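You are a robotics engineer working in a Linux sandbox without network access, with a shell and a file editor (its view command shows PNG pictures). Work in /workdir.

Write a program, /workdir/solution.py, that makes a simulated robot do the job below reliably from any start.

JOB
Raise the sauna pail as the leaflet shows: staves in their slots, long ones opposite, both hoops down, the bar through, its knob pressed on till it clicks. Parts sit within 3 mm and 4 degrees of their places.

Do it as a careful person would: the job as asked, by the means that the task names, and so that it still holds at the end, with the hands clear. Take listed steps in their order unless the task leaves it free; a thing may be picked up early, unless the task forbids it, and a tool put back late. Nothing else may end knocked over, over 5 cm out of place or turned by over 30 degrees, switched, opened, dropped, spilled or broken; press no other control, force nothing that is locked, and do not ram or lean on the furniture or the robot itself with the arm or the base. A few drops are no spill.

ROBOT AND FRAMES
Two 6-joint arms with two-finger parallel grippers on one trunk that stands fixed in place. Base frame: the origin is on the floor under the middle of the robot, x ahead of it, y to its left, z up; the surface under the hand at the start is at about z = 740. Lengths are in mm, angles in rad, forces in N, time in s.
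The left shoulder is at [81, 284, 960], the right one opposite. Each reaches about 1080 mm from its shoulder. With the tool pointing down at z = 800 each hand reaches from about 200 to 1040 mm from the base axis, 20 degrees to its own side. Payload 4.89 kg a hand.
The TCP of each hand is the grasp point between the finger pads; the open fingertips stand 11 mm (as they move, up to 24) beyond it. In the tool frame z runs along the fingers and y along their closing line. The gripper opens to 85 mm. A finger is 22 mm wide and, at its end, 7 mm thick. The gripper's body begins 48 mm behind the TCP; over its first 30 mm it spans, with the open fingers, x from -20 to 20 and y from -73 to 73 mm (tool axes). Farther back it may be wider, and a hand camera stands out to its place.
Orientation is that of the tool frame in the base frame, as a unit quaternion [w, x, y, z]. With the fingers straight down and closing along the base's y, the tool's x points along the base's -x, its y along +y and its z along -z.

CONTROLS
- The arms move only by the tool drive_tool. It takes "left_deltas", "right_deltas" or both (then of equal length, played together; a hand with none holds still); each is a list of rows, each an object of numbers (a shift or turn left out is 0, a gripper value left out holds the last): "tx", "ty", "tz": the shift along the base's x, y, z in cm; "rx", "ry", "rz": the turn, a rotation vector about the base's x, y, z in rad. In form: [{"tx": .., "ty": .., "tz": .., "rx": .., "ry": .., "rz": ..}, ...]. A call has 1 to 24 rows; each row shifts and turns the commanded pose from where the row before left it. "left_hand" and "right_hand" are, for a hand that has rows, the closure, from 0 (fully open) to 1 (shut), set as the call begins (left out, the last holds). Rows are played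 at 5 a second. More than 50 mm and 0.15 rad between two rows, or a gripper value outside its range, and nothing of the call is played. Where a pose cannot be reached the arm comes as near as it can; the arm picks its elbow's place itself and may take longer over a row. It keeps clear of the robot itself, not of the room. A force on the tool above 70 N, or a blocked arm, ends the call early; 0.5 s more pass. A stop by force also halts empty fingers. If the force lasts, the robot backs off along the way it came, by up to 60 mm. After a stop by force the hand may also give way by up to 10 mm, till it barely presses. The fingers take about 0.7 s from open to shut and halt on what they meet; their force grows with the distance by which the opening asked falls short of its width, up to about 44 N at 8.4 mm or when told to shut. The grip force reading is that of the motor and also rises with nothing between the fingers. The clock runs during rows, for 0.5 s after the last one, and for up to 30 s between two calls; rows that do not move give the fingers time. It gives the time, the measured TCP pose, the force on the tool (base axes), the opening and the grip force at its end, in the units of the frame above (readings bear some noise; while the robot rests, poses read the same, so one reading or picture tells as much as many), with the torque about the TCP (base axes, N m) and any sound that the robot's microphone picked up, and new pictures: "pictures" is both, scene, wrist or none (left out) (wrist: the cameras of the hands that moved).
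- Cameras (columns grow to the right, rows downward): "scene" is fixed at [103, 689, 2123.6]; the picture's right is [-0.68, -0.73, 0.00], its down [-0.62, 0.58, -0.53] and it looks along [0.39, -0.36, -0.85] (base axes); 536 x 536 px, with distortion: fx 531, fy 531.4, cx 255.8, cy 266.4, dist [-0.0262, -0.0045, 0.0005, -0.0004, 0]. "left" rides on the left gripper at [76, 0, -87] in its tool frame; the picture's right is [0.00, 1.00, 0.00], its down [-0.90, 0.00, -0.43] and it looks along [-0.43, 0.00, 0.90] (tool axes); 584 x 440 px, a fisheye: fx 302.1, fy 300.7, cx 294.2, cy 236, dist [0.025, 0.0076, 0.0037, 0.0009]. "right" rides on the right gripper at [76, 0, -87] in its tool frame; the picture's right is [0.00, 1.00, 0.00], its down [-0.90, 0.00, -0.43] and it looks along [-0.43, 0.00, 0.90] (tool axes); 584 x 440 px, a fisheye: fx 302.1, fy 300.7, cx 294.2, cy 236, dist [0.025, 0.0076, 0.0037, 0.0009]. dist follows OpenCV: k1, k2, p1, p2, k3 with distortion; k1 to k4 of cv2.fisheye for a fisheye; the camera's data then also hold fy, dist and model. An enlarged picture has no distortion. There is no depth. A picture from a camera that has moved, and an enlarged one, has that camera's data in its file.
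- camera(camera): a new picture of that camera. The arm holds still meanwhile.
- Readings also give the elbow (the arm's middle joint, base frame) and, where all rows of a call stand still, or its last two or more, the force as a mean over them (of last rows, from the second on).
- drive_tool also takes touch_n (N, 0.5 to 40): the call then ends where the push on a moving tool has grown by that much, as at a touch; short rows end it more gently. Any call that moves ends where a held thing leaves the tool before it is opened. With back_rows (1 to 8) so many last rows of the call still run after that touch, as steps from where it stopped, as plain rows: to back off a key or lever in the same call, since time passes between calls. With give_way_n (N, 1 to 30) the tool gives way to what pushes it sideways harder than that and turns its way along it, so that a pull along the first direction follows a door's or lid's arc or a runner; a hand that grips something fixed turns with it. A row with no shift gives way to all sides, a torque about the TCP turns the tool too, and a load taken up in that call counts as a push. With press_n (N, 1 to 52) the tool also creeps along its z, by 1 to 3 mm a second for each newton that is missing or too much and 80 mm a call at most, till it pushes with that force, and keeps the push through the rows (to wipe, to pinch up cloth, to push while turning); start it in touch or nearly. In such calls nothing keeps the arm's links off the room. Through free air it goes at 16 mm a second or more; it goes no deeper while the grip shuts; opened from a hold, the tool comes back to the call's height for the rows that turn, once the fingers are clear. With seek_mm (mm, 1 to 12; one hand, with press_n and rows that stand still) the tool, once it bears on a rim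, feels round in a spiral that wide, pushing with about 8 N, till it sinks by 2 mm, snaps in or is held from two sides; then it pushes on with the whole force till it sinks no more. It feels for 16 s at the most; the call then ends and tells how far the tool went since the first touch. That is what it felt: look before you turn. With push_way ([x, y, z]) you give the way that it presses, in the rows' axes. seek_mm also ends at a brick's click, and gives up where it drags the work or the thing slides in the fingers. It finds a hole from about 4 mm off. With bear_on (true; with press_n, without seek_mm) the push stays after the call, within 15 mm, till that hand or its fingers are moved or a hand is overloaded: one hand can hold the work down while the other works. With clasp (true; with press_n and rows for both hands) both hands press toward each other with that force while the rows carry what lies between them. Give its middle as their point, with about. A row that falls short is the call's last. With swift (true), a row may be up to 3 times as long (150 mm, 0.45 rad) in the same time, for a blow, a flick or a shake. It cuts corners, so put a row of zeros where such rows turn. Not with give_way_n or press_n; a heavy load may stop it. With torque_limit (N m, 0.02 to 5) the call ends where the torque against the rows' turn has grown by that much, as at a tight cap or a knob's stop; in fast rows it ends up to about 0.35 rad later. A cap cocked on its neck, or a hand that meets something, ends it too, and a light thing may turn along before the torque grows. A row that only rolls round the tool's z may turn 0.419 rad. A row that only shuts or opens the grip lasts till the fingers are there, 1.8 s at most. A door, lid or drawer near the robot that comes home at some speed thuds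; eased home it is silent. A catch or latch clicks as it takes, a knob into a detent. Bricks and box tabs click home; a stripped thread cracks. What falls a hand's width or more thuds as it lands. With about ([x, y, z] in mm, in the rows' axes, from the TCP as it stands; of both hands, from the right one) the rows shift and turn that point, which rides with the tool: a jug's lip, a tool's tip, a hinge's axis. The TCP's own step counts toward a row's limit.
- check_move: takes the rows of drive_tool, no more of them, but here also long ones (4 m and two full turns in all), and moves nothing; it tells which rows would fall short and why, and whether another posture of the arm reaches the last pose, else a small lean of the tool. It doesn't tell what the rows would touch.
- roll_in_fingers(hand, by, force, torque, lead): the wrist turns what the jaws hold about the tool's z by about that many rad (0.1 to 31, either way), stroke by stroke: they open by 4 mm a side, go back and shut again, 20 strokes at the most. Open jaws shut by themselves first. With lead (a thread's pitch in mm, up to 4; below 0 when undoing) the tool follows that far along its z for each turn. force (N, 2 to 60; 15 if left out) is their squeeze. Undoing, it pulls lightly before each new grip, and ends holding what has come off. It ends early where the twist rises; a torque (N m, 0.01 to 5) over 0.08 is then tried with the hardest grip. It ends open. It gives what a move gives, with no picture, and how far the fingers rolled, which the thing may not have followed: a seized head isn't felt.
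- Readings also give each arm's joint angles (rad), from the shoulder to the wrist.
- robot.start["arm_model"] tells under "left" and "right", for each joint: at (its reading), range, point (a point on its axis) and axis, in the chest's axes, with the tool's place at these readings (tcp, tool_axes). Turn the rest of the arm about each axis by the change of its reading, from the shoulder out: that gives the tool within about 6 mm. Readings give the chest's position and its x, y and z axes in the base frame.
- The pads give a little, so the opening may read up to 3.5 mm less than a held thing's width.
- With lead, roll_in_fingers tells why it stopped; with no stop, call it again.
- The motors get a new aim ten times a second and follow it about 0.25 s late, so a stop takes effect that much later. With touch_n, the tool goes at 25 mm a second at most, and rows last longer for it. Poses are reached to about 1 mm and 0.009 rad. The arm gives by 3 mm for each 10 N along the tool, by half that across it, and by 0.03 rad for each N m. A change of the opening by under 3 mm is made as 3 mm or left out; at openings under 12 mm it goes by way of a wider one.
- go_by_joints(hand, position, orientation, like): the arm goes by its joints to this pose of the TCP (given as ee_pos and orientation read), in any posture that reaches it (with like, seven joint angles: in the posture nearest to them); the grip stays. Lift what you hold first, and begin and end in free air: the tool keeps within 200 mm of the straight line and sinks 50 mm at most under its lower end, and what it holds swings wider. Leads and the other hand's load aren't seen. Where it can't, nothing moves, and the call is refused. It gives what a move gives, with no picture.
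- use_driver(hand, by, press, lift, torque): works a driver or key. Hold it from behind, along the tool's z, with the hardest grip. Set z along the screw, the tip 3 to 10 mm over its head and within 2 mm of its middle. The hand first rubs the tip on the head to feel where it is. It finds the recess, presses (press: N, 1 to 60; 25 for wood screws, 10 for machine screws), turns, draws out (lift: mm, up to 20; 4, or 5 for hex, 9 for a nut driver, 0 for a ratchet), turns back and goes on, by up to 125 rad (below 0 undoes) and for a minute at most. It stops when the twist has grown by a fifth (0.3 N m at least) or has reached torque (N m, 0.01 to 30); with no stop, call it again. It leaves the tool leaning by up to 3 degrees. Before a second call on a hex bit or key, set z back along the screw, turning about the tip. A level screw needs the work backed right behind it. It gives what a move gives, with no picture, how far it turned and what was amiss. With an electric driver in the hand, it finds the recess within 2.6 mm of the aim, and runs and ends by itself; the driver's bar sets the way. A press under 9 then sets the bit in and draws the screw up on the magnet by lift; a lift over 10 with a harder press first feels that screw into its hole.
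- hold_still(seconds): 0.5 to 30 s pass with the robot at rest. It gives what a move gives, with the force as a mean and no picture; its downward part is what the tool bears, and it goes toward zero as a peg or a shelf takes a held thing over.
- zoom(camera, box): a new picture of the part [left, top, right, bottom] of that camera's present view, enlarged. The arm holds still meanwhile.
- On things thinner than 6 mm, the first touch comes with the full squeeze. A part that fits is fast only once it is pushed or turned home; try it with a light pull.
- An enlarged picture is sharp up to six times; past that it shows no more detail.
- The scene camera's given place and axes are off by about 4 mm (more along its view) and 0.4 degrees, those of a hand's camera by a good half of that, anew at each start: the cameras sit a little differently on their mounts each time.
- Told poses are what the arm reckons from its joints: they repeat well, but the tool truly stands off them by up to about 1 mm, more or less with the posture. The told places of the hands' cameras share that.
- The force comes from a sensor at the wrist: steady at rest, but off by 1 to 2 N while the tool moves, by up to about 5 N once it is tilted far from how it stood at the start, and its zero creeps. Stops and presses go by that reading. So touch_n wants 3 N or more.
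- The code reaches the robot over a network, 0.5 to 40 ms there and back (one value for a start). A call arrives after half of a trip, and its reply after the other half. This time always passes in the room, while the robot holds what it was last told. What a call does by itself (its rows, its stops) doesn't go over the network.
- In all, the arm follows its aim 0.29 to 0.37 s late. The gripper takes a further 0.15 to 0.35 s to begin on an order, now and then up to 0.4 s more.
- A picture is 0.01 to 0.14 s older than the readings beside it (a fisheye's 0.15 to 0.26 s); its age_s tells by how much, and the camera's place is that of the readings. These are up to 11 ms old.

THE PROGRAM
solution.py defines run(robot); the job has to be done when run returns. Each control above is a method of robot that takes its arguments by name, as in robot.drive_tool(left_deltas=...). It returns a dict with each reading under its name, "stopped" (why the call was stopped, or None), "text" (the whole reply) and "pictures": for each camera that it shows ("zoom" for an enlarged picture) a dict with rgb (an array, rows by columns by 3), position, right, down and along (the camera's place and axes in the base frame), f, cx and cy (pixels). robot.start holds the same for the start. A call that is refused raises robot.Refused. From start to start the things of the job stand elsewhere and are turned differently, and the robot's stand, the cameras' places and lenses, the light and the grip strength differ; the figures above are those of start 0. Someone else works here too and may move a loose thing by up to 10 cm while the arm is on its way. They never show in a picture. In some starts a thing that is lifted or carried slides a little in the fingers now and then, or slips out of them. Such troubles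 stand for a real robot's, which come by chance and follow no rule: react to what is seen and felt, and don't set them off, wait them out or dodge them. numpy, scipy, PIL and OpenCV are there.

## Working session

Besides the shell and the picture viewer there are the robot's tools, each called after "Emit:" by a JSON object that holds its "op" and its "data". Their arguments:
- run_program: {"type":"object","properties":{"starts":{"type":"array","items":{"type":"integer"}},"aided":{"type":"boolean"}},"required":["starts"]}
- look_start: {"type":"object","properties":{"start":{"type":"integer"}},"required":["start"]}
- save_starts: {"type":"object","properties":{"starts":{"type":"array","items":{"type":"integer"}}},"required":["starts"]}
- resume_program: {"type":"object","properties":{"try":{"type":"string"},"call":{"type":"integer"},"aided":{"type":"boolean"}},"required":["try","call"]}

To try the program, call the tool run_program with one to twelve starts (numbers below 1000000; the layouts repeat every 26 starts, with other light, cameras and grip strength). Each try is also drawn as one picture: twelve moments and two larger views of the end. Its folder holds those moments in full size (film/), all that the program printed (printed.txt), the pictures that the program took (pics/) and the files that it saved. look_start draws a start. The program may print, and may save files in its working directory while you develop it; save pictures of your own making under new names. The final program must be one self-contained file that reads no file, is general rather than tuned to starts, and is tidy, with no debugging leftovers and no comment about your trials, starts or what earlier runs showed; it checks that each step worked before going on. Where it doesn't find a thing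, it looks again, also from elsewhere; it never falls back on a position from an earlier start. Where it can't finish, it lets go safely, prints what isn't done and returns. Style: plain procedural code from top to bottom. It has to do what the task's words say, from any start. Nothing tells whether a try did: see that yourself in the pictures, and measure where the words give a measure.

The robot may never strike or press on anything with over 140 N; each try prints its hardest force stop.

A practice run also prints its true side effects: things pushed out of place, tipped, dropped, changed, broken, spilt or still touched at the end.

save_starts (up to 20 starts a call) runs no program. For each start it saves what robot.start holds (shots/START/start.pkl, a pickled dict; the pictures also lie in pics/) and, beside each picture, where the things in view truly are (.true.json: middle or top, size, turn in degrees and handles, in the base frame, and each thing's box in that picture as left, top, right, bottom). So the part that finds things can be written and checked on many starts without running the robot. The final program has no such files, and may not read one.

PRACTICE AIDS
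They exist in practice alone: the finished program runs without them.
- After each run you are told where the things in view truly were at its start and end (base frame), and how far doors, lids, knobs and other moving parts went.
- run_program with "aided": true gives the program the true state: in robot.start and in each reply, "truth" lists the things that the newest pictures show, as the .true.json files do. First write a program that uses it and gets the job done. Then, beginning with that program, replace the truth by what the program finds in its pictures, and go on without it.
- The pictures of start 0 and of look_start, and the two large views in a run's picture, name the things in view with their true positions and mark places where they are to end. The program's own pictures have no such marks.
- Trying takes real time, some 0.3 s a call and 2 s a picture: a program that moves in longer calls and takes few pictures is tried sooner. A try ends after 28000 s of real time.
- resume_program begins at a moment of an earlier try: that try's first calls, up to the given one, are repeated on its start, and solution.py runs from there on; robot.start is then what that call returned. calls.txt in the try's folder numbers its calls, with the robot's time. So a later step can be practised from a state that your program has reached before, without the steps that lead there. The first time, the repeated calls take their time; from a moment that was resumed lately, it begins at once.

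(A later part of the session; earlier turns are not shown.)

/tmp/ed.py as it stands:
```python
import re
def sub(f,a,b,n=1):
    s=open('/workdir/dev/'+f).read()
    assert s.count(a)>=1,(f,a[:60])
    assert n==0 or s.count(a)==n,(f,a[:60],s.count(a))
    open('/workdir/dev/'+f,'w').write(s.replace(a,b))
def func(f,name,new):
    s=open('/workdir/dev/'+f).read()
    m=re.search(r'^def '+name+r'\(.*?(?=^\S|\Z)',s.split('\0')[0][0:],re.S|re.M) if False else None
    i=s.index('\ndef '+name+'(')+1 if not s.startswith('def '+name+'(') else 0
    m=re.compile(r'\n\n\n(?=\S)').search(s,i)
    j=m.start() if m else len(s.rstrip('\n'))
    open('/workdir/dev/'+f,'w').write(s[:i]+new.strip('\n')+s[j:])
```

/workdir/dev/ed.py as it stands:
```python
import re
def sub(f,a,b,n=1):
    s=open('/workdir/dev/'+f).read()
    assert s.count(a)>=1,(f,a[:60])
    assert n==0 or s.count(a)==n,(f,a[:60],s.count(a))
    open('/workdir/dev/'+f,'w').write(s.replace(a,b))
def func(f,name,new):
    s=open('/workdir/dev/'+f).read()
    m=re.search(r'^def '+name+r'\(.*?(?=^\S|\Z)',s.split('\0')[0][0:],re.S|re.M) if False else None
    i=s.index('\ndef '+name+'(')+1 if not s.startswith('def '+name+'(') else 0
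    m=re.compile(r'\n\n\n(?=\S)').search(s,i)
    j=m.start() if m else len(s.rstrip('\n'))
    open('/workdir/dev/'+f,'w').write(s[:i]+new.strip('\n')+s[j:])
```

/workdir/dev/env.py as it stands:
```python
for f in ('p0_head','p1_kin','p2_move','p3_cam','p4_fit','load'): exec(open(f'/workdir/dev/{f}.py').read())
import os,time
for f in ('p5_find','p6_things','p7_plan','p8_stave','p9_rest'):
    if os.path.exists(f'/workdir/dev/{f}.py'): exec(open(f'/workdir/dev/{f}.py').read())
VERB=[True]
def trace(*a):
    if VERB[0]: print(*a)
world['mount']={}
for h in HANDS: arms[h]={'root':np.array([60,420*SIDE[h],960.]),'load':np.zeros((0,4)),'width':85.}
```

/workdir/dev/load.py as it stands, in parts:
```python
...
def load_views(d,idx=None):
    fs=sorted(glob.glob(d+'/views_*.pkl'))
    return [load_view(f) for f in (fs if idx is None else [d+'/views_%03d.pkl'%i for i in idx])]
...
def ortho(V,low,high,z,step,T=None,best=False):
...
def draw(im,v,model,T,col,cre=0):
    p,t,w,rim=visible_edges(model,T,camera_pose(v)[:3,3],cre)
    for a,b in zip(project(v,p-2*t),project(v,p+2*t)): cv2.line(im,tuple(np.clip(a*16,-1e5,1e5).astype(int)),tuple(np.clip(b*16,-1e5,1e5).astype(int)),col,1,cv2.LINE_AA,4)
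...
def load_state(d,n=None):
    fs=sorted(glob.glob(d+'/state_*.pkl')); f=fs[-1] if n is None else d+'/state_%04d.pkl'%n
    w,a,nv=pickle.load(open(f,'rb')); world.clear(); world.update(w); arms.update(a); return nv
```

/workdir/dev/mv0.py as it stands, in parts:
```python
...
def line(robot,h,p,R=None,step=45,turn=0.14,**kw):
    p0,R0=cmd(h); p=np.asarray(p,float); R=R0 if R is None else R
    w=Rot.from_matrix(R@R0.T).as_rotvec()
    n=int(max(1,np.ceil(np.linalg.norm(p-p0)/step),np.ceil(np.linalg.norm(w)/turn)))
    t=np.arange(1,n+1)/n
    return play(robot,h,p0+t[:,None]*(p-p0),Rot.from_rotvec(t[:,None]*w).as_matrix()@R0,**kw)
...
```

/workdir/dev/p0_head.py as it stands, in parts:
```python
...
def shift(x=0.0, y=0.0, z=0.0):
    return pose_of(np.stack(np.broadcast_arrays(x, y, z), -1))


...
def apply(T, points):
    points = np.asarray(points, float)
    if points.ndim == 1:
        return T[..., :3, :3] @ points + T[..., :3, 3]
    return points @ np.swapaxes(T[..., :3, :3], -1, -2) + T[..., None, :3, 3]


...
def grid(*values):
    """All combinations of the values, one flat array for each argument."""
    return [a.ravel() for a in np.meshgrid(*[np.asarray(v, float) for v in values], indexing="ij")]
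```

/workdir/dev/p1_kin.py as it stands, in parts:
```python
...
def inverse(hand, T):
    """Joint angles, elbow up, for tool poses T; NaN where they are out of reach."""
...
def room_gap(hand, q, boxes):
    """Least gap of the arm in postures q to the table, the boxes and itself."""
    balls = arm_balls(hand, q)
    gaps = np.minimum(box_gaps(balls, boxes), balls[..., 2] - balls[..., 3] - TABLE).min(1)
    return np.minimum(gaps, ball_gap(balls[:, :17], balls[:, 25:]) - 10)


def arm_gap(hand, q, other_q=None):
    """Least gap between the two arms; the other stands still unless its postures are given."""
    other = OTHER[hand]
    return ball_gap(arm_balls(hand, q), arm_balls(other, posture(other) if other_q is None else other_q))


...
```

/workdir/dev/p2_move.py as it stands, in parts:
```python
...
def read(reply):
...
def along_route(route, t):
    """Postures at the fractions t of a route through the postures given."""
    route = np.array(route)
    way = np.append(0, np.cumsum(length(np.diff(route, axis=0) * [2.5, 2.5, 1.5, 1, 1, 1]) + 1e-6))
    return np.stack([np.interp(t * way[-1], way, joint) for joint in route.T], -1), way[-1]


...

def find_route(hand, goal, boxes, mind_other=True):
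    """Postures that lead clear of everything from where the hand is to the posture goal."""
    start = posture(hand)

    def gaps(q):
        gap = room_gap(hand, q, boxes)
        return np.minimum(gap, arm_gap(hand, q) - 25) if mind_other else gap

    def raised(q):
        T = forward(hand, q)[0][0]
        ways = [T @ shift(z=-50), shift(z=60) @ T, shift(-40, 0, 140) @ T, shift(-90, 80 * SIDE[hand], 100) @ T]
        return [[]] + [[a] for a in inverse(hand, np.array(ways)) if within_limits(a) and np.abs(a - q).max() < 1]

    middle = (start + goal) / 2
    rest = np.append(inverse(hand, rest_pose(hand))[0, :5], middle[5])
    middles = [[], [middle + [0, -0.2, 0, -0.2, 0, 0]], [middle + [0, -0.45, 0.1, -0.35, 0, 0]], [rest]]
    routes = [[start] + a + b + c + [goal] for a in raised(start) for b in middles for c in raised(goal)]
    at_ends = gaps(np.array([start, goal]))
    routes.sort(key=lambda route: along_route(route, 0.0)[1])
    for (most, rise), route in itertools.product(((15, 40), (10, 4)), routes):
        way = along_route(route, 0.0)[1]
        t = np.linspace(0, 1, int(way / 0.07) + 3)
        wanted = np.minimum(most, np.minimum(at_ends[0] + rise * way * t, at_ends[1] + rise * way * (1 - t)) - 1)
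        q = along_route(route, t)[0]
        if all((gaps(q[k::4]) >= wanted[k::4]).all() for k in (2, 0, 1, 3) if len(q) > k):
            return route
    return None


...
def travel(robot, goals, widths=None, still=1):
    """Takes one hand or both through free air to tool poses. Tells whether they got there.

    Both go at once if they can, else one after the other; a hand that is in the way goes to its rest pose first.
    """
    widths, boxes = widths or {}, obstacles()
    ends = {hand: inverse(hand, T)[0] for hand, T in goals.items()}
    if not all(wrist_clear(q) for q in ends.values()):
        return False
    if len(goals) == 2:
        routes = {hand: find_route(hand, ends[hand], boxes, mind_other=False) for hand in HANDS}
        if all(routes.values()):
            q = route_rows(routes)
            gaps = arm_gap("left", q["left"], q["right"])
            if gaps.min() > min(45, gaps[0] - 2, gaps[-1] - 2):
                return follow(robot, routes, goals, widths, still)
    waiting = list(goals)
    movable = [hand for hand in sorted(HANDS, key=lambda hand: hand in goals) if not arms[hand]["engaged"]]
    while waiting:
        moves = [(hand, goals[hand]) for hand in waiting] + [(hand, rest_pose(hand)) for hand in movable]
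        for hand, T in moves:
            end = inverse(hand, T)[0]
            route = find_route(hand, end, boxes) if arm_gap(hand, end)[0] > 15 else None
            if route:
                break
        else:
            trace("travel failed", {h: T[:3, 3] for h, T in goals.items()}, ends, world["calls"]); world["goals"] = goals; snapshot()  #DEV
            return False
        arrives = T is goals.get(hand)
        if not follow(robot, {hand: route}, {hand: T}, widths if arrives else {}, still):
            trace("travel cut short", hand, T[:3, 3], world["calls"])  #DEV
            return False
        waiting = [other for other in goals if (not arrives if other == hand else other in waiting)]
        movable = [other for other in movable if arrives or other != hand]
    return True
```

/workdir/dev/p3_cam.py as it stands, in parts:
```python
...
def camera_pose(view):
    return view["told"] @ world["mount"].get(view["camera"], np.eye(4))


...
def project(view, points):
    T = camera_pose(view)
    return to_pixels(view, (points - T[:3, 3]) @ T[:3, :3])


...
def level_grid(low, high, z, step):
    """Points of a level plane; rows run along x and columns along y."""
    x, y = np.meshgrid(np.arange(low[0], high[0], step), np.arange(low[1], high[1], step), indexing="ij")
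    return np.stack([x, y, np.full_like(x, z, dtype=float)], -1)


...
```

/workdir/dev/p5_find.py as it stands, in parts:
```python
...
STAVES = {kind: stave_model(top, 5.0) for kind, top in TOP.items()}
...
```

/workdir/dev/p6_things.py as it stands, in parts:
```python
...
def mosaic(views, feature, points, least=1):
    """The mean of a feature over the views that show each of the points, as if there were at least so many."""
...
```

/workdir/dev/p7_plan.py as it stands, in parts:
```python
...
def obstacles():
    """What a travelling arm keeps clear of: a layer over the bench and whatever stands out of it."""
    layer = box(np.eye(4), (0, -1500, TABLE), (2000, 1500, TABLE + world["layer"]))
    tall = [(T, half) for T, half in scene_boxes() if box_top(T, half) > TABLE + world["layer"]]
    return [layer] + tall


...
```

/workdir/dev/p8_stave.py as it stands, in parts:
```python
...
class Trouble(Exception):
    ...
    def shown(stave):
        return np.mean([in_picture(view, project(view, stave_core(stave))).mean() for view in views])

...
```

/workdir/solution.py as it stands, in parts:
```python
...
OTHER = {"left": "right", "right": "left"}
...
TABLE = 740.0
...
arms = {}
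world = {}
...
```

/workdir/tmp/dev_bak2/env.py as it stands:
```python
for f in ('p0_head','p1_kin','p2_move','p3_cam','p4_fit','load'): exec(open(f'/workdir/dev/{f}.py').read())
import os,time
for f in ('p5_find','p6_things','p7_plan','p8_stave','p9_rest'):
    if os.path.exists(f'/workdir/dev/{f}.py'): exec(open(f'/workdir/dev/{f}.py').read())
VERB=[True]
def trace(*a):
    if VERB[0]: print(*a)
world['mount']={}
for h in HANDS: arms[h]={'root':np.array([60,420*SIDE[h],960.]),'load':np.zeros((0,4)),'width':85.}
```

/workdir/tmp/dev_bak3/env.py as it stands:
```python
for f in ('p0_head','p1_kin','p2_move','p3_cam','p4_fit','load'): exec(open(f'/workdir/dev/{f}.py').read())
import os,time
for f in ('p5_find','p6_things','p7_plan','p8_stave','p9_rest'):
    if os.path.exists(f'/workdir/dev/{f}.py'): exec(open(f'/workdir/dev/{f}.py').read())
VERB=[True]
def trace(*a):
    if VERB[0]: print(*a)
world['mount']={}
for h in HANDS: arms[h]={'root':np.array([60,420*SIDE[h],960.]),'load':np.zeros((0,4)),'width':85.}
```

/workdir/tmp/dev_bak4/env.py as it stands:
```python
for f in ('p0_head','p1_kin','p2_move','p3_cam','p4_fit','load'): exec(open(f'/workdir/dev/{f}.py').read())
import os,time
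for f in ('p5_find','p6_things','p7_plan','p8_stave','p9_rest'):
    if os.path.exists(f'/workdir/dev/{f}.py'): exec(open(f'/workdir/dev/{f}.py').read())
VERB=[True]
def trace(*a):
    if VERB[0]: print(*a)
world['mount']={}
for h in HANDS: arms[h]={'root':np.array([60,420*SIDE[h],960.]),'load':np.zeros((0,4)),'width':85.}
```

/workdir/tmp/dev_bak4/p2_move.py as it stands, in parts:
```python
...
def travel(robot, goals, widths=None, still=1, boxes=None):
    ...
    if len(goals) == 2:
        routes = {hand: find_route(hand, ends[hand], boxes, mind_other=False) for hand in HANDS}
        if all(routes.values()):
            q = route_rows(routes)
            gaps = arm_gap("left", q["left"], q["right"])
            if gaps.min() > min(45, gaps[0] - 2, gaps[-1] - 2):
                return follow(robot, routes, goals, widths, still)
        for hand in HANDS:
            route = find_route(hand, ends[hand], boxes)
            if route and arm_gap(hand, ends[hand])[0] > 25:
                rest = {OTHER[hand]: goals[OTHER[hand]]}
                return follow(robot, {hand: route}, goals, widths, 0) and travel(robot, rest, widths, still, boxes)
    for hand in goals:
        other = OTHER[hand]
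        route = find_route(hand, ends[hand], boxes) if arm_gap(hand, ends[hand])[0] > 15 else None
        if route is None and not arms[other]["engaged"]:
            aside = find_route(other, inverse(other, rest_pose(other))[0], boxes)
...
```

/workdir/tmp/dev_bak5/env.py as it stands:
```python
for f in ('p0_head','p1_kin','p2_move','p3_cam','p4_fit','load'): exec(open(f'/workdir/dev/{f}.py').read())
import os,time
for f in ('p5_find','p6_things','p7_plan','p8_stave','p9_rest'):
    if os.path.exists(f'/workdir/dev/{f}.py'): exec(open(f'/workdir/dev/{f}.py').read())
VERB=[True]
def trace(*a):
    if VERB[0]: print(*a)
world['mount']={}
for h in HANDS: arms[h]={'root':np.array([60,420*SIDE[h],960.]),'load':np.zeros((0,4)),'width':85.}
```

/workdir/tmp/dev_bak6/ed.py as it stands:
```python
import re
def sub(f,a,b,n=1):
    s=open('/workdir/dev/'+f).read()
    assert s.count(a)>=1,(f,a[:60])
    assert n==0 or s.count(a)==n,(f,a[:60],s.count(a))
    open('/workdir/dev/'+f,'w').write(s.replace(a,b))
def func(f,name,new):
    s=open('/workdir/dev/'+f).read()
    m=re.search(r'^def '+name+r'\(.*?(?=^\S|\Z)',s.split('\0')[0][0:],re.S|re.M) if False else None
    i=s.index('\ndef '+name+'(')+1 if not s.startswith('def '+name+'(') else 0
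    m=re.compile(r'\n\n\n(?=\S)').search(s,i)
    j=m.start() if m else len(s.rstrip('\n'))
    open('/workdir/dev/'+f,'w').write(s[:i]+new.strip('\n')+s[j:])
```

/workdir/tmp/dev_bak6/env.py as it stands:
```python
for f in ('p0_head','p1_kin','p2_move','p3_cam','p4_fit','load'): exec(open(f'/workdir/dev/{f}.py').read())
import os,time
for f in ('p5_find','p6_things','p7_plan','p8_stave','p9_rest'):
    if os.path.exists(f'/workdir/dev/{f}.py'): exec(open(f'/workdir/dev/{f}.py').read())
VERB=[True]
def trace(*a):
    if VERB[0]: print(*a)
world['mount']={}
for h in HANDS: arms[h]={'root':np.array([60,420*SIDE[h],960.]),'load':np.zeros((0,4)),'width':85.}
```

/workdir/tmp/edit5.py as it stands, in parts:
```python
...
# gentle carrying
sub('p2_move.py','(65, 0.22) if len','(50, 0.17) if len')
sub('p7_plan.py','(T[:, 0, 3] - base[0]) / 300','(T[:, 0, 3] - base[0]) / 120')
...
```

```bash
cd /workdir; cat > tmp/ed8d.py <<'EOF'
import sys; sys.path.insert(0,'/workdir/dev')
from ed import *
sub('p2_move.py','''def find_route(hand, goal, boxes, mind_other=True):
    """Postures that lead clear of everything from where the hand is to the posture goal."""
''','''def find_route(hand, goal, boxes, apart=None):
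    """Postures that lead clear of the boxes to the posture goal, and by apart more, if given, of the other arm."""
''')
sub('p2_move.py','return np.minimum(gap, arm_gap(hand, q) - 25) if mind_other else gap','return gap if apart is None else np.minimum(gap, arm_gap(hand, q) - apart)')
sub('p2_move.py','find_route(hand, ends[hand], boxes, mind_other=False)','find_route(hand, ends[hand], boxes)')
sub('p2_move.py','''        for hand, T in moves:
            end = inverse(hand, T)[0]
            route = find_route(hand, end, boxes) if arm_gap(hand, end)[0] > 15 else None
''','''        for apart, (hand, T) in itertools.product((25, 0), moves):
            end, idle = inverse(hand, T)[0], OTHER[hand] in movable and OTHER[hand] not in goals
            route = find_route(hand, end, boxes, apart) if arm_gap(hand, end)[0] > 15 + 2 * apart * idle else None
''')
EOF
python3 tmp/ed8d.py; grep -n "find_route\|mind_other" dev/p*.py; cat > tmp/tf.py <<'EOF'
exec(open('/workdir/dev/env.py').read())
def follow(robot,routes,goals,widths,still):
    for h,T in goals.items():
        q=along_route(routes[h],np.linspace(0,1,60))[0]
        print('   follow',h,T[:3,3],'least arm gap',arm_gap(h,q).min().round(1),'room',room_gap(h,q,obstacles()).min().round(1)); arms[h].update(pose=T,aim=T,q=inverse(h,T)[0])
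    return True
def snapshot(): pass
for d,ns in (('024_start60',(248,250,252)),):
  for n in ns:
    load_state('/workdir/runs/'+d,n); t=time.time()
    print(n,travel(None,world['goals']),time.time()-t)
import re
for d in ('024_start53','024_start54'):
  for l in open(f'/workdir/runs/{d}/log.txt'):
    if 'travel failed' in l:
        n=int(l.split()[-1]); load_state('/workdir/runs/'+d,n); t=time.time()
        print(d,n,travel(None,world['goals']),time.time()-t)
EOF
python3 tmp/tf.py
```

```text
dev/p2_move.py:69:def find_route(hand, goal, boxes, apart=None):
dev/p2_move.py:132:        routes = {hand: find_route(hand, ends[hand], boxes) for hand in HANDS}
dev/p2_move.py:144:            route = find_route(hand, end, boxes, apart) if arm_gap(hand, end)[0] > 15 + 2 * apart * idle else None
   follow left [ 540.  460. 1040.] least arm gap 24.2 room 30.0
   follow right [845.82  98.44 876.21] least arm gap 358.6 room 15.2
248 True 1.3172311782836914
   follow left [ 866.75  196.4  1055.05] least arm gap 15.1 room 30.0
250 True 1.6974117755889893
   follow left [ 540.  460. 1040.] least arm gap 24.2 room 30.0
   follow right [ 540. -500. 1040.] least arm gap 358.6 room 16.7
252 True 2.458341121673584
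   follow right [ 719.97 -379.86  913.95] least arm gap 440.1 room 30.0
   follow left [ 636.38 -350.66  983.68] least arm gap -0.7 room 30.0
024_start53 1061 True 0.056173086166381836
   follow left [ 703.09 -173.11 1069.23] least arm gap 42.7 room 30.0
   follow left [ 540.    459.77 1040.  ] least arm gap 42.7 room 23.4
   follow left [ 703.09 -173.11 1069.23] least arm gap 42.7 room 23.4
travel failed {'left': array([ 703.09, -173.11, 1069.23]), 'right': array([ 632.22, -349.87,  981.07])} {'left': array([0.61, 1.06, 0.18, 1.35, 1.65, 0.61]), 'right': array([-0.52,  0.2 ,  2.17,  2.39,  0.52,  1.34])} 225
024_start54 225 False 2.9030539989471436
   follow left [ 703.09 -173.11 1069.23] least arm gap 42.7 room 30.0
   follow left [ 540.    459.77 1040.  ] least arm gap 42.7 room 23.4
   follow left [ 703.09 -173.11 1069.23] least arm gap 42.7 room 23.4
travel failed {'left': array([ 703.09, -173.11, 1069.23]), 'right': array([ 632.22, -349.87,  981.07])} {'left': array([0.61, 1.06, 0.18, 1.35, 1.65, 0.61]), 'right': array([-0.52,  0.2 ,  2.17,  2.39,  0.52,  1.34])} 230
024_start54 230 False 2.9119033813476562
   follow left [ 703.17 -173.11 1069.58] least arm gap 63.6 room 30.0
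   follow left [ 540.    459.77 1040.  ] least arm gap 63.6 room 24.4
   follow left [ 703.17 -173.11 1069.58] least arm gap 63.6 room 24.4
   follow right [ 579.16 -293.91  985.46] least arm gap 16.5 room 26.2
024_start54 258 True 1.565544843673706
   follow left [ 702.82 -173.11 1070.42] least arm gap 64.2 room 30.0
   follow left [ 540.    459.77 1040.  ] least arm gap 64.2 room 24.4
   follow left [ 702.82 -173.11 1070.42] least arm gap 64.2 room 24.4
travel failed {'left': array([ 702.82, -173.11, 1070.42]), 'right': array([ 605.11, -335.28,  979.31])} {'left': array([0.61, 1.06, 0.16, 1.34, 1.65, 0.61]), 'right': array([-0.52,  0.14,  2.23,  2.37,  0.52,  1.7 ])} 318
024_start54 318 False 3.064145088195801
   follow left [ 702.49 -173.11 1069.83] least arm gap 24.1 room 30.0
   follow left [ 540.    459.77 1040.  ] least arm gap 24.1 room 20.8
   follow left [ 702.49 -173.11 1069.83] least arm gap 24.1 room 20.8
travel failed {'left': array([ 702.49, -173.11, 1069.83]), 'right': array([ 605.11, -335.28,  979.31])} {'left': array([0.61, 1.06, 0.17, 1.34, 1.65, 0.61]), 'right': array([-0.52,  0.14,  2.23,  2.37,  0.52,  1.7 ])} 380
024_start54 380 False 3.076803207397461
```

```bash
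cd /workdir; cat > tmp/ed8e.py <<'EOF'
import sys; sys.path.insert(0,'/workdir/dev')
from ed import *
sub('p2_move.py','''        for apart, (hand, T) in itertools.product((25, 0), moves):
            end, idle = inverse(hand, T)[0], OTHER[hand] in movable and OTHER[hand] not in goals
            route = find_route(hand, end, boxes, apart) if arm_gap(hand, end)[0] > 15 + 2 * apart * idle else None
''','''        for (apart, spare), (hand, T) in itertools.product(((25, 60), (10, 15)), moves):
            end, idle = inverse(hand, T)[0], OTHER[hand] in movable and OTHER[hand] not in goals
            route = find_route(hand, end, boxes, apart) if arm_gap(hand, end)[0] > (spare if idle else 15) else None
''')
sub('p2_move.py','''        waiting = [other for other in goals if (not arrives if other == hand else other in waiting)]
''','''        waiting = [other for other in waiting if other != hand] + [hand] * (hand in goals and not arrives)
''')
EOF
python3 tmp/ed8e.py; python3 tmp/tf.py | cut -c1-150
```

```text
   follow left [ 540.  460. 1040.] least arm gap 24.2 room 30.0
   follow right [845.82  98.44 876.21] least arm gap 358.6 room 15.2
248 True 1.6008892059326172
   follow right [ 540. -500. 1040.] least arm gap 25.2 room 16.7
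   follow left [ 866.75  196.4  1055.05] least arm gap 360.2 room 19.1
250 True 1.8498899936676025
   follow left [ 540.  460. 1040.] least arm gap 24.2 room 30.0
   follow right [ 540. -500. 1040.] least arm gap 358.6 room 16.7
252 True 2.671104907989502
   follow right [ 719.97 -379.86  913.95] least arm gap 440.1 room 30.0
   follow left [ 636.38 -350.66  983.68] least arm gap -0.7 room 30.0
024_start53 1061 True 0.053910017013549805
   follow left [ 703.09 -173.11 1069.23] least arm gap 42.7 room 30.0
   follow left [ 540.    459.77 1040.  ] least arm gap 42.7 room 23.4
   follow right [ 632.22 -349.87  981.07] least arm gap 296.8 room 30.0
   follow left [ 703.09 -173.11 1069.23] least arm gap 151.9 room 23.4
024_start54 225 True 0.6969761848449707
   follow left [ 703.09 -173.11 1069.23] least arm gap 42.7 room 30.0
   follow left [ 540.    459.77 1040.  ] least arm gap 42.7 room 23.4
   follow right [ 632.22 -349.87  981.07] least arm gap 296.8 room 30.0
   follow left [ 703.09 -173.11 1069.23] least arm gap 151.9 room 23.4
024_start54 230 True 0.7162272930145264
   follow left [ 703.17 -173.11 1069.58] least arm gap 63.6 room 30.0
   follow left [ 540.    459.77 1040.  ] least arm gap 63.6 room 24.4
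   follow right [ 579.16 -293.91  985.46] least arm gap 296.2 room 26.2
   follow left [ 703.17 -173.11 1069.58] least arm gap 136.0 room 24.4
024_start54 258 True 0.5733780860900879
   follow left [ 702.82 -173.11 1070.42] least arm gap 64.2 room 30.0
   follow left [ 540.    459.77 1040.  ] least arm gap 64.2 room 24.4
   follow right [ 605.11 -335.28  979.31] least arm gap 296.2 room 26.2
   follow left [ 702.82 -173.11 1070.42] least arm gap 151.9 room 24.4
024_start54 318 True 0.6986804008483887
   follow left [ 702.49 -173.11 1069.83] least arm gap 24.1 room 30.0
   follow left [ 540.    459.77 1040.  ] least arm gap 24.1 room 20.8
   follow right [ 605.11 -335.28  979.31] least arm gap 289.9 room 30.0
   follow left [ 702.49 -173.11 1069.83] least arm gap 151.6 room 24.1
024_start54 380 True 0.7400538921356201
```

```bash
cd /workdir; grep -h "easel" runs/02[04]_start*/log.txt | cut -c1-120; cat > tmp/te.py <<'EOF'
exec(open('/workdir/dev/env.py').read())
ims=[]
for s in (60,58):
    d=f'/workdir/runs/024_start{s}'
    load_state(d,int(sorted(glob.glob(d+'/state_*'))[0][-8:-4])); V=load_views(d,range(13,37))
    c=world['base'][:3,3]+[260,0,0]; low,high=c[:2]-[170,380],c[:2]+[170,380]
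    im=ortho(V,low,high,TABLE,1.0); P=level_grid(low,high,TABLE,1.0)
    m=(mosaic(V,paper,P)*255)[::-1,::-1].astype(np.uint8); m=cv2.cvtColor(m,cv2.COLOR_GRAY2BGR)
    T=world['easel'][1][0]@shift(-205,0,0)
    for a in (im,m):
        pts=[(int(a.shape[1]-1-(p[1]-low[1])),int(a.shape[0]-1-(p[0]-low[0]))) for p in apply(T,[[0,-210,0],[0,210,0]])]
        cv2.line(a,*pts,(0,0,255),1)
    ims.append(np.hstack([im,m]))
cv2.imwrite('/workdir/tmp/easel.png',np.vstack(ims))
EOF
python3 tmp/te.py
```

```text
[  68.3| 106|   9] easel 0.74 [242.   -58.   -24.03] 0.03489949670250097
[  66.4|  85|   8] easel 0.75 [230.   -82.   -24.17] -0.12186934340514748
[  68.8|  93|   9] easel 0.73 [236.   -22.   -24.08] -0.08715574274765818
[ 994.0|1351| 100] easel 0.56 [236.   -26.   -24.08] -0.08715574274765818
[  69.3| 111|   9] easel 0.75 [246.   -46.   -24.22] -0.0697564737441253
[  69.3| 115|   9] easel 0.73 [214.    58.   -24.09] -0.03489949670250097
[  70.5| 104|   9] easel 0.81 [238.    22.   -23.74] 0.052335956242943835
[1331.8|1742| 141] easel 0.78 [238.    22.   -23.74] 0.052335956242943835
[1417.2|1880| 170] easel 0.74 [238.    20.   -23.74] 0.052335956242943835
[1478.3|1967| 198] easel 0.76 [238.    22.   -23.74] 0.052335956242943835
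[1535.6|2053| 224] easel 0.78 [238.    22.   -23.74] 0.052335956242943835
[1619.2|2175| 253] easel 0.73 [238.    20.   -23.74] 0.052335956242943835
[1677.8|2253| 281] easel 0.73 [238.    24.   -23.74] 0.052335956242943835
[1768.7|2376| 313] easel 0.73 [238.    24.   -23.74] 0.052335956242943835
[1825.8|2451| 339] easel 0.73 [240.    18.   -23.74] 0.052335956242943835
[1878.0|2523| 366] easel 0.74 [238.    26.   -23.74] 0.052335956242943835
[1966.6|2639| 397] easel 0.73 [238.    22.   -23.74] 0.052335956242943835
[2026.4|2719| 425] easel 0.75 [238.    26.   -23.74] 0.052335956242943835
[2086.3|2802| 453] easel 0.76 [238.    22.   -23.74] 0.052335956242943835
[2168.4|2923| 482] easel 0.73 [238.    20.   -23.74] 0.052335956242943835
[2226.2|3006| 508] easel 0.73 [240.    18.   -23.74] 0.052335956242943835
[2314.9|3131| 537] easel 0.71 [238.    24.   -23.74] 0.052335956242943835
[  68.6|  93|   9] easel 0.7 [204.    -2.   -23.73] 0.0
[1399.0|1900| 124] easel 0.65 [204.    -6.   -23.73] 0.0
[  69.3|  93|   8] easel 0.72 [220.   8. -24.] 0.0
[  70.9| 113|   9] easel 0.75 [222.   -56.   -24.04] -0.052335956242943835
[  70.7| 107|   9] easel 0.79 [236.   -68.   -23.87] -0.10452846326765347
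[  70.5| 109|   9] easel 0.74 [218.     4.   -24.14] 0.0
[1083.6|1433| 104] easel 0.67 [220.     6.   -24.14] 0.0
[  71.9| 113|   9] easel 0.77 [210.   -58.   -24.01] -0.03489949670250097
[1065.8|1368| 114] easel 0.72 [210.   -62.   -24.01] -0.03489949670250097
[1194.1|1540| 150] easel 0.71 [210.   -62.   -24.01] -0.03489949670250097
[1295.4|1689| 186] easel 0.7 [208.   -68.   -24.01] -0.03489949670250097
[1360.3|1790| 218] easel 0.73 [208.   -74.   -24.01] -0.03489949670250097
[1482.7|1948| 251] easel 0.75 [210.   -66.   -24.01] -0.052335956242943835
[1570.5|2082| 286] easel 0.71 [208.   -68.   -24.01] -0.03489949670250097
[1634.2|2174| 322] easel 0.75 [208.   -74.   -24.01] -0.03489949670250097
[1726.8|2297| 357] easel 0.69 [210.   -64.   -24.01] -0.052335956242943835
[1789.6|2381| 388] easel 0.68 [208.   -68.   -24.01] -0.03489949670250097
[1880.0|2503| 422] easel 0.7 [208.   -70.   -24.01] -0.052335956242943835
[1942.6|2584| 452] easel 0.73 [208.   -68.   -24.01] -0.03489949670250097
[2007.3|2670| 485] easel 0.72 [208.   -72.   -24.01] -0.03489949670250097
[2100.2|2802| 518] easel 0.71 [208.   -70.   -24.01] -0.052335956242943835
[2167.8|2894| 549] easel 0.74 [208.   -68.   -24.01] -0.03489949670250097
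[2264.4|3031| 584] easel 0.71 [208.   -68.   -24.01] -0.03489949670250097
[2325.4|3115| 615] easel 0.73 [210.   -66.   -24.01] -0.03489949670250097
[2417.4|3245| 649] easel 0.7 [210.   -66.   -24.01] -0.03489949670250097
[2480.3|3340| 685] easel 0.69 [208.   -68.   -24.01] -0.03489949670250097
[2574.6|3480| 725] easel 0.7 [210.   -68.   -24.01] -0.052335956242943835
[2637.8|3574| 760] easel 0.72 [210.   -64.   -24.01] -0.03489949670250097
[2703.5|3673| 797] easel 0.72 [208.   -72.   -24.01] -0.03489949670250097
[2799.9|3817| 835] easel 0.72 [208.   -70.   -24.01] -0.03489949670250097
[2867.7|3917| 871] easel 0.72 [208.   -68.   -24.01] -0.03489949670250097
[2965.0|4061| 909] easel 0.69 [208.   -70.   -24.01] -0.03489949670250097
[3025.7|4145| 939] easel 0.72 [210.   -66.   -24.01] -0.03489949670250097
[3124.2|4281| 976] easel 0.71 [208.   -72.   -24.01] -0.03489949670250097
[3186.9|4376|1017] easel 0.68 [208.   -68.   -24.01] -0.03489949670250097
[3277.7|4499|1050] easel 0.7 [208.   -70.   -24.01] -0.052335956242943835
[3332.5|4574|1072] easel 0.71 [210.   -66.   -24.01] -0.03489949670250097
[3389.7|4650|1096] easel 0.72 [208.   -70.   -24.01] -0.03489949670250097
[3472.3|4764|1120] easel 0.7 [210.   -64.   -24.01] -0.052335956242943835
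[3532.7|4844|1146] easel 0.72 [208.   -68.   -24.01] -0.03489949670250097
[3627.2|4972|1176] easel 0.71 [208.   -68.   -24.01] -0.03489949670250097
[3687.9|5055|1206] easel 0.74 [210.   -62.   -24.01] -0.03489949670250097
[3779.3|5190|1238] easel 0.71 [208.   -74.   -24.01] -0.03489949670250097
[3841.0|5276|1266] easel 0.68 [208.   -68.   -24.01] -0.03489949670250097
[3932.7|5419|1299] easel 0.68 [208.   -68.   -24.01] -0.052335956242943835
[  67.8|  84|   8] easel 0.79 [236.   -28.   -23.61] 0.0
[  69.2|  91|   8] easel 0.8 [232.     8.   -23.92] -0.0697564737441253
[1162.7|1558| 115] easel 0.63 [234.     8.   -23.92] -0.08715574274765818
[  67.1|  94|   8] easel 0.77 [214.   -54.   -24.04] 0.03489949670250097
[  68.0| 104|   8] easel 0.79 [238.    -6.   -23.95] -0.08715574274765818
[  68.7| 104|   7] easel 0.82 [236.    22.   -23.92] 0.0
[  70.0|  99|   8] easel 0.73 [208.   -58.   -23.99] -0.01745240643728351
[  68.2|  80|   7] easel 0.79 [202.    -0.   -23.92] 0.0
[1542.1|2095| 138] easel 0.69 [202.    -4.   -23.92] 0.0
[  70.1|  94|   8] easel 0.77 [232.   -10.   -24.03] -0.13917310096006544
[ 577.4| 899|  90] easel 0.79 [232.   -12.   -24.03] -0.13917310096006544
[  71.1| 101|   8] easel 0.74 [202.    -0.   -23.86] 0.0
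[ 310.3| 593|  72] easel 0.79 [204.    -4.   -23.86] 0.0
[ 377.9| 707| 117] easel 0.77 [202.     4.   -23.86] 0.0
[1434.0|1995| 218] easel 0.68 [202.    -2.   -23.86] 0.0
[  69.7|  88|   8] easel 0.63 [208.    64.   -23.86] 0.0
[  69.7| 104|   7] easel 0.74 [204.    -0.   -24.05] 0.0
[  69.4| 104|   8] easel 0.79 [230.     4.   -24.02] -0.08715574274765818
[1024.8|1443| 107] easel 0.76 [230.     2.   -24.02] -0.08715574274765818
```

View /workdir/tmp/easel.png

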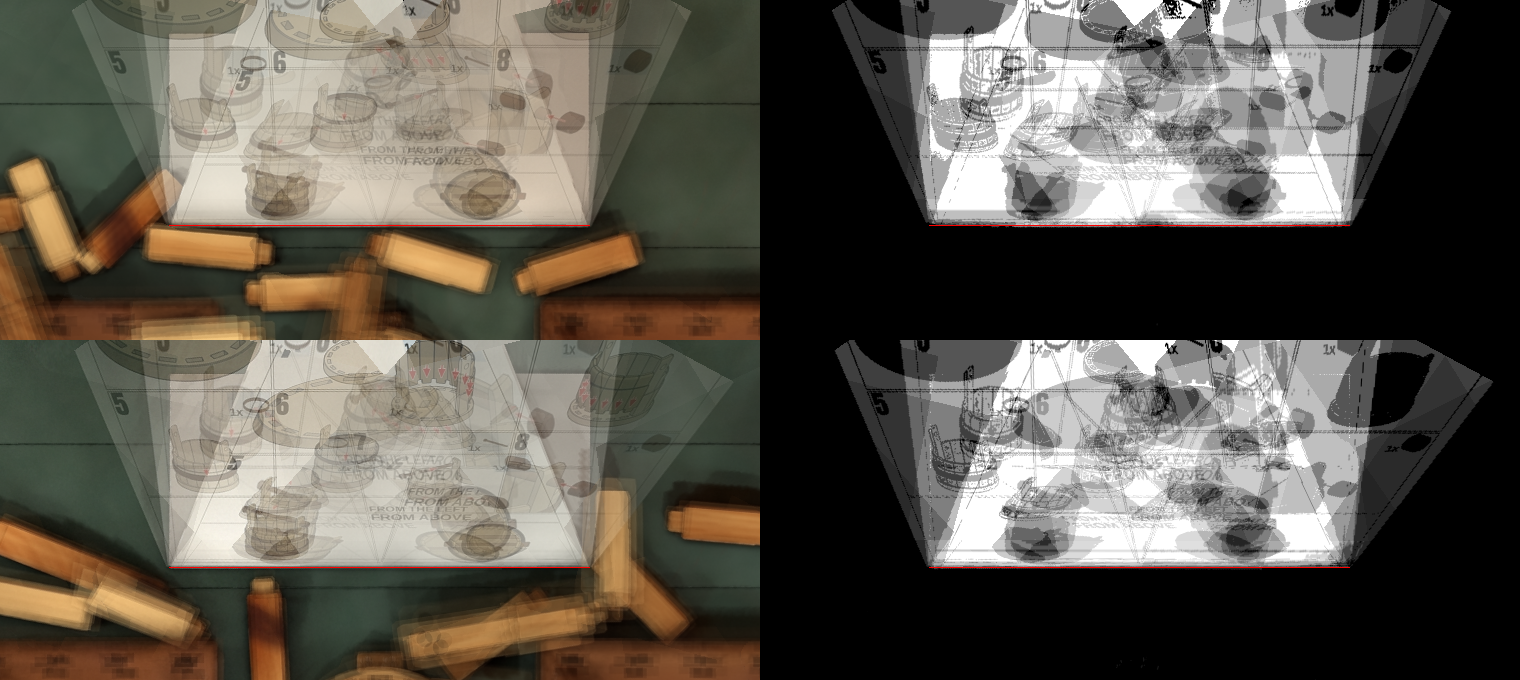

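```bash
cd /workdir; grep -m1 "easel" runs/024_start*/log.txt | cut -c1-120; grep -n "met something" -B6 runs/024_start{59,60}/log.txt | cut -c1-220 | head -60
```

```text
runs/024_start50/log.txt:[  67.8|  84|   8] easel 0.79 [236.   -28.   -23.61] 0.0
runs/024_start51/log.txt:[  69.2|  91|   8] easel 0.8 [232.     8.   -23.92] -0.0697564737441253
runs/024_start52/log.txt:[  67.1|  94|   8] easel 0.77 [214.   -54.   -24.04] 0.03489949670250097
runs/024_start53/log.txt:[  68.0| 104|   8] easel 0.79 [238.    -6.   -23.95] -0.08715574274765818
runs/024_start54/log.txt:[  68.7| 104|   7] easel 0.82 [236.    22.   -23.92] 0.0
runs/024_start55/log.txt:[  70.0|  99|   8] easel 0.73 [208.   -58.   -23.99] -0.01745240643728351
runs/024_start56/log.txt:[  68.2|  80|   7] easel 0.79 [202.    -0.   -23.92] 0.0
runs/024_start57/log.txt:[  70.1|  94|   8] easel 0.77 [232.   -10.   -24.03] -0.13917310096006544
runs/024_start58/log.txt:[  71.1| 101|   8] easel 0.74 [202.    -0.   -23.86] 0.0
runs/024_start59/log.txt:[  69.7|  88|   8] easel 0.63 [208.    64.   -23.86] 0.0
runs/024_start60/log.txt:[  69.7| 104|   7] easel 0.74 [204.    -0.   -24.05] 0.0
runs/024_start61/log.txt:[  69.4| 104|   8] easel 0.79 [230.     4.   -24.02] -0.08715574274765818
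runs/024_start60/log.txt-246-[1006.2|1385| 116]    stands 10 views 185 0.85 [-0.11  0.05  0.3 ]
runs/024_start60/log.txt-247-[1006.2|1385| 116] === slot 9 short calls 629
runs/024_start60/log.txt-248-[1015.1|1396| 117] look left [939.8  120.29] views 187 left 2 [('s', 902.0, 108.0, 747.0, 0.83), ('s', 845.0, 131.0, 774.0, 0.61)]
runs/024_start60/log.txt-249-[1015.1|1396| 118] pick left short [901.52 107.74 747.16] 3.9 (np.float64(8.0), array([0., 0.]), np.float64(1.5)) 55.0
runs/024_start60/log.txt-250-[1023.2|1403| 118]    check view 190 0.84 [ 0.38 -0.17 -0.37]
runs/024_start60/log.txt-251-[1027.1|1406| 118]    touched left left 11.6 [0.2 0.3 0.1]
runs/024_start60/log.txt:252:[1027.1|1406| 118] TROUBLE the fingers met something on their way down
--
runs/024_start60/log.txt-264-[1093.7|1482| 122]    stands 9 views 199 0.74 [-0.02 -0.3  -1.74]
runs/024_start60/log.txt-265-[1093.7|1482| 122] === slot 8 short calls 681
runs/024_start60/log.txt-266-[1102.4|1491| 123] look left [901.6  108.18] views 201 left 1 [('s', 901.0, 108.0, 748.0, 0.83)]
runs/024_start60/log.txt-267-[1102.4|1491| 123] pick left short [901.49 108.06 747.57] 1.1 (np.float64(28.0), array([0., 0.]), np.float64(6.1)) 55.0
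runs/024_start60/log.txt-268-[1109.6|1497| 123]    check view 204 0.86 [ 0.68 -0.88 -0.44]
runs/024_start60/log.txt-269-[1113.3|1500| 123]    touched left left 16.3 [0.5 0.4 0. ]
runs/024_start60/log.txt:270:[1113.3|1500| 123] TROUBLE the fingers met something on their way down
```

```bash
cd /workdir; sed -n 246,285p runs/024_start60/log.txt | cut -c1-230; cat > tmp/te2.py <<'EOF'
exec(open('/workdir/dev/env.py').read())
d='/workdir/runs/024_start60'
load_state(d,681); V=load_views(d,[190,201,202,203,204,205])
def boxdraw(im,v,B,col):
    T,h=B; C=apply(T,np.stack(grid([-1,1],[-1,1],[-1,1]),-1)*h)
    for i in range(8):
        for b in (1,2,4):
            if not i&b:
                P=C[i]+np.linspace(0,1,30)[:,None]*(C[i|b]-C[i]); c=camera_pose(v); P=P[(P-c[:3,3])@c[:3,2]>20]
                if len(P)>1: cv2.polylines(im,[np.clip(project(v,P),-5e3,5e3).astype(np.int32)],False,col,1)
ims=[]
for v in V:
    im=shown(v,False)
    for B in world['easel'][:1]+world['racks']: boxdraw(im,v,B,(0,0,255))
    for s in world['staves']: draw(im,v,STAVES[s['kind']],s['pose'],(255,255,0))
    ims.append(cv2.resize(im,(500,int(500*im.shape[0]/im.shape[1]))))
H=max(i.shape[0] for i in ims); ims=[np.pad(i,((0,H-i.shape[0]),(0,0),(0,0))) for i in ims]
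cv2.imwrite('/workdir/tmp/easel.png',np.vstack([np.hstack(ims[:3]),np.hstack(ims[3:])]))
print(world['easel'],world['racks'],world['staves'])
EOF
python3 tmp/te2.py >/dev/null
```

```text
[1006.2|1385| 116]    stands 10 views 185 0.85 [-0.11  0.05  0.3 ]
[1006.2|1385| 116] === slot 9 short calls 629
[1015.1|1396| 117] look left [939.8  120.29] views 187 left 2 [('s', 902.0, 108.0, 747.0, 0.83), ('s', 845.0, 131.0, 774.0, 0.61)]
[1015.1|1396| 118] pick left short [901.52 107.74 747.16] 3.9 (np.float64(8.0), array([0., 0.]), np.float64(1.5)) 55.0
[1023.2|1403| 118]    check view 190 0.84 [ 0.38 -0.17 -0.37]
[1027.1|1406| 118]    touched left left 11.6 [0.2 0.3 0.1]
[1027.1|1406| 118] TROUBLE the fingers met something on their way down
[1041.0|1420| 120] look left [901.52 107.74] views 191 left 2 [('s', 845.0, 129.0, 768.0, 0.87), ('s', 902.0, 108.0, 746.0, 0.81)]
[1041.0|1420| 120] pick left short [844.96 129.3  768.4 ] 1.1 (np.float64(48.0), array([0., 0.]), np.float64(3.5)) 55.0
[1047.8|1426| 121]    check view 194 0.95 [ 0.6  -0.56  0.09]
[1054.1|1431| 121]    shut 33.5 [0.8 0.7 0.7]
[1056.8|1435| 121] meet left [769.84 180.   914.05] [-0.16 -0.78 -0.61] [ 0.58  0.43 -0.69] grasp [ -1.5   0.  104. ] [ 0.  0. -1.] 11.0
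[1062.0|1442| 121] held left right views 195 short 0.85 [-0.17 -0.12 -0.8 ] [-0.07 -0.32  0.17] w 33.5 [0.88 0.51 0.51 0.47]
[1067.2|1448| 121]    taken 10.5 [-1.3 -6.   1.7] [-0.1  4.3 -1. ]
[1078.0|1463| 121] held right right views 197 short 0.8 [1.16 0.5  0.61] [ 0.33 -0.33  0.  ] w 10.5 [1.17 0.63 0.51 0.55]
[1086.0|1470| 121]       trim [ 0.78 -0.56  0.  ] [-1.7 -0.6 -0.4]
[1087.1|1472| 121]       trim [-0.12  0.04  0.  ] [-1.5 -0.7 -0.2]
[1088.8|1474| 121]    seat 9 (0.0, 0.0) lag [ 0.62 -0.44  0.  ] at [0.72 0.21 0.49] force [2.28 0.03 0.1 ] 10.5
[1093.7|1482| 122]    stands 9 views 199 0.74 [-0.02 -0.3  -1.74]
[1093.7|1482| 122] === slot 8 short calls 681
[1102.4|1491| 123] look left [901.6  108.18] views 201 left 1 [('s', 901.0, 108.0, 748.0, 0.83)]
[1102.4|1491| 123] pick left short [901.49 108.06 747.57] 1.1 (np.float64(28.0), array([0., 0.]), np.float64(6.1)) 55.0
[1109.6|1497| 123]    check view 204 0.86 [ 0.68 -0.88 -0.44]
[1113.3|1500| 123]    touched left left 16.3 [0.5 0.4 0. ]
[1113.3|1500| 123] TROUBLE the fingers met something on their way down
[1126.9|1514| 125] look left [901.49 108.06] views 205 left 1 [('s', 902.0, 108.0, 747.0, 0.82)]
[1126.9|1514| 126] drag left [901.54 109.8  778.25] [ 0.  0. -1.] [23.29 86.93  0.  ] 1.7
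[1137.0|1522| 126]    touched left left 6.4 [0.2 0.3 0.4]
[1141.5|1527| 126]    dragged [923.1 195.1 777.5] [-0.2 -3.9  7.8]
[1150.6|1540| 128] look left [901.55 108.25] views 208 left 1 [('s', 924.0, 194.0, 748.0, 0.78)]
[1150.6|1540| 128] pick left short [923.72 193.74 748.22] 1.7 (np.float64(48.0), array([0., 0.]), np.float64(6.1)) 46.0
[1157.1|1545| 128]    check view 211 0.85 [ 0.64 -0.68 -0.91]
[1163.5|1550| 128]    shut 34.3 [-3.6  0.2  6.2]
[1166.1|1553| 128] meet left [769.84 180.   914.05] [-0.04 -0.79 -0.62] [ 0.46  0.55 -0.7 ] grasp [ -1.5   0.  104. ] [ 0.  0. -1.] 11.0
[1171.8|1560| 129] held left right views 212 short 0.84 [ 1.99 -1.22 -0.86] [-0.23 -1.23  3.42] w 34.3 [0.87 0.49 0.48 0.44]
[1177.0|1565| 129]    taken 10.5 [-1.2 -6.2  1.1] [-0.6  4.3 -0.8]
[1187.7|1579| 129] held right right views 214 short 0.82 [ 0.85  1.12 -0.21] [0.35 0.24 0.01] w 10.5 [1.19 0.64 0.53 0.48]
[1195.7|1587| 129]       trim [ 0.72 -1.11  0.  ] [-2.2 -1.1 -0.8]
[1196.8|1589| 129]       trim [0.52 0.59 0.  ] [-1.7 -1.  -0.6]
[1197.9|1590| 129]       trim [-0.08 -0.41  0.  ] [-1.4 -0.9 -0.6]
```

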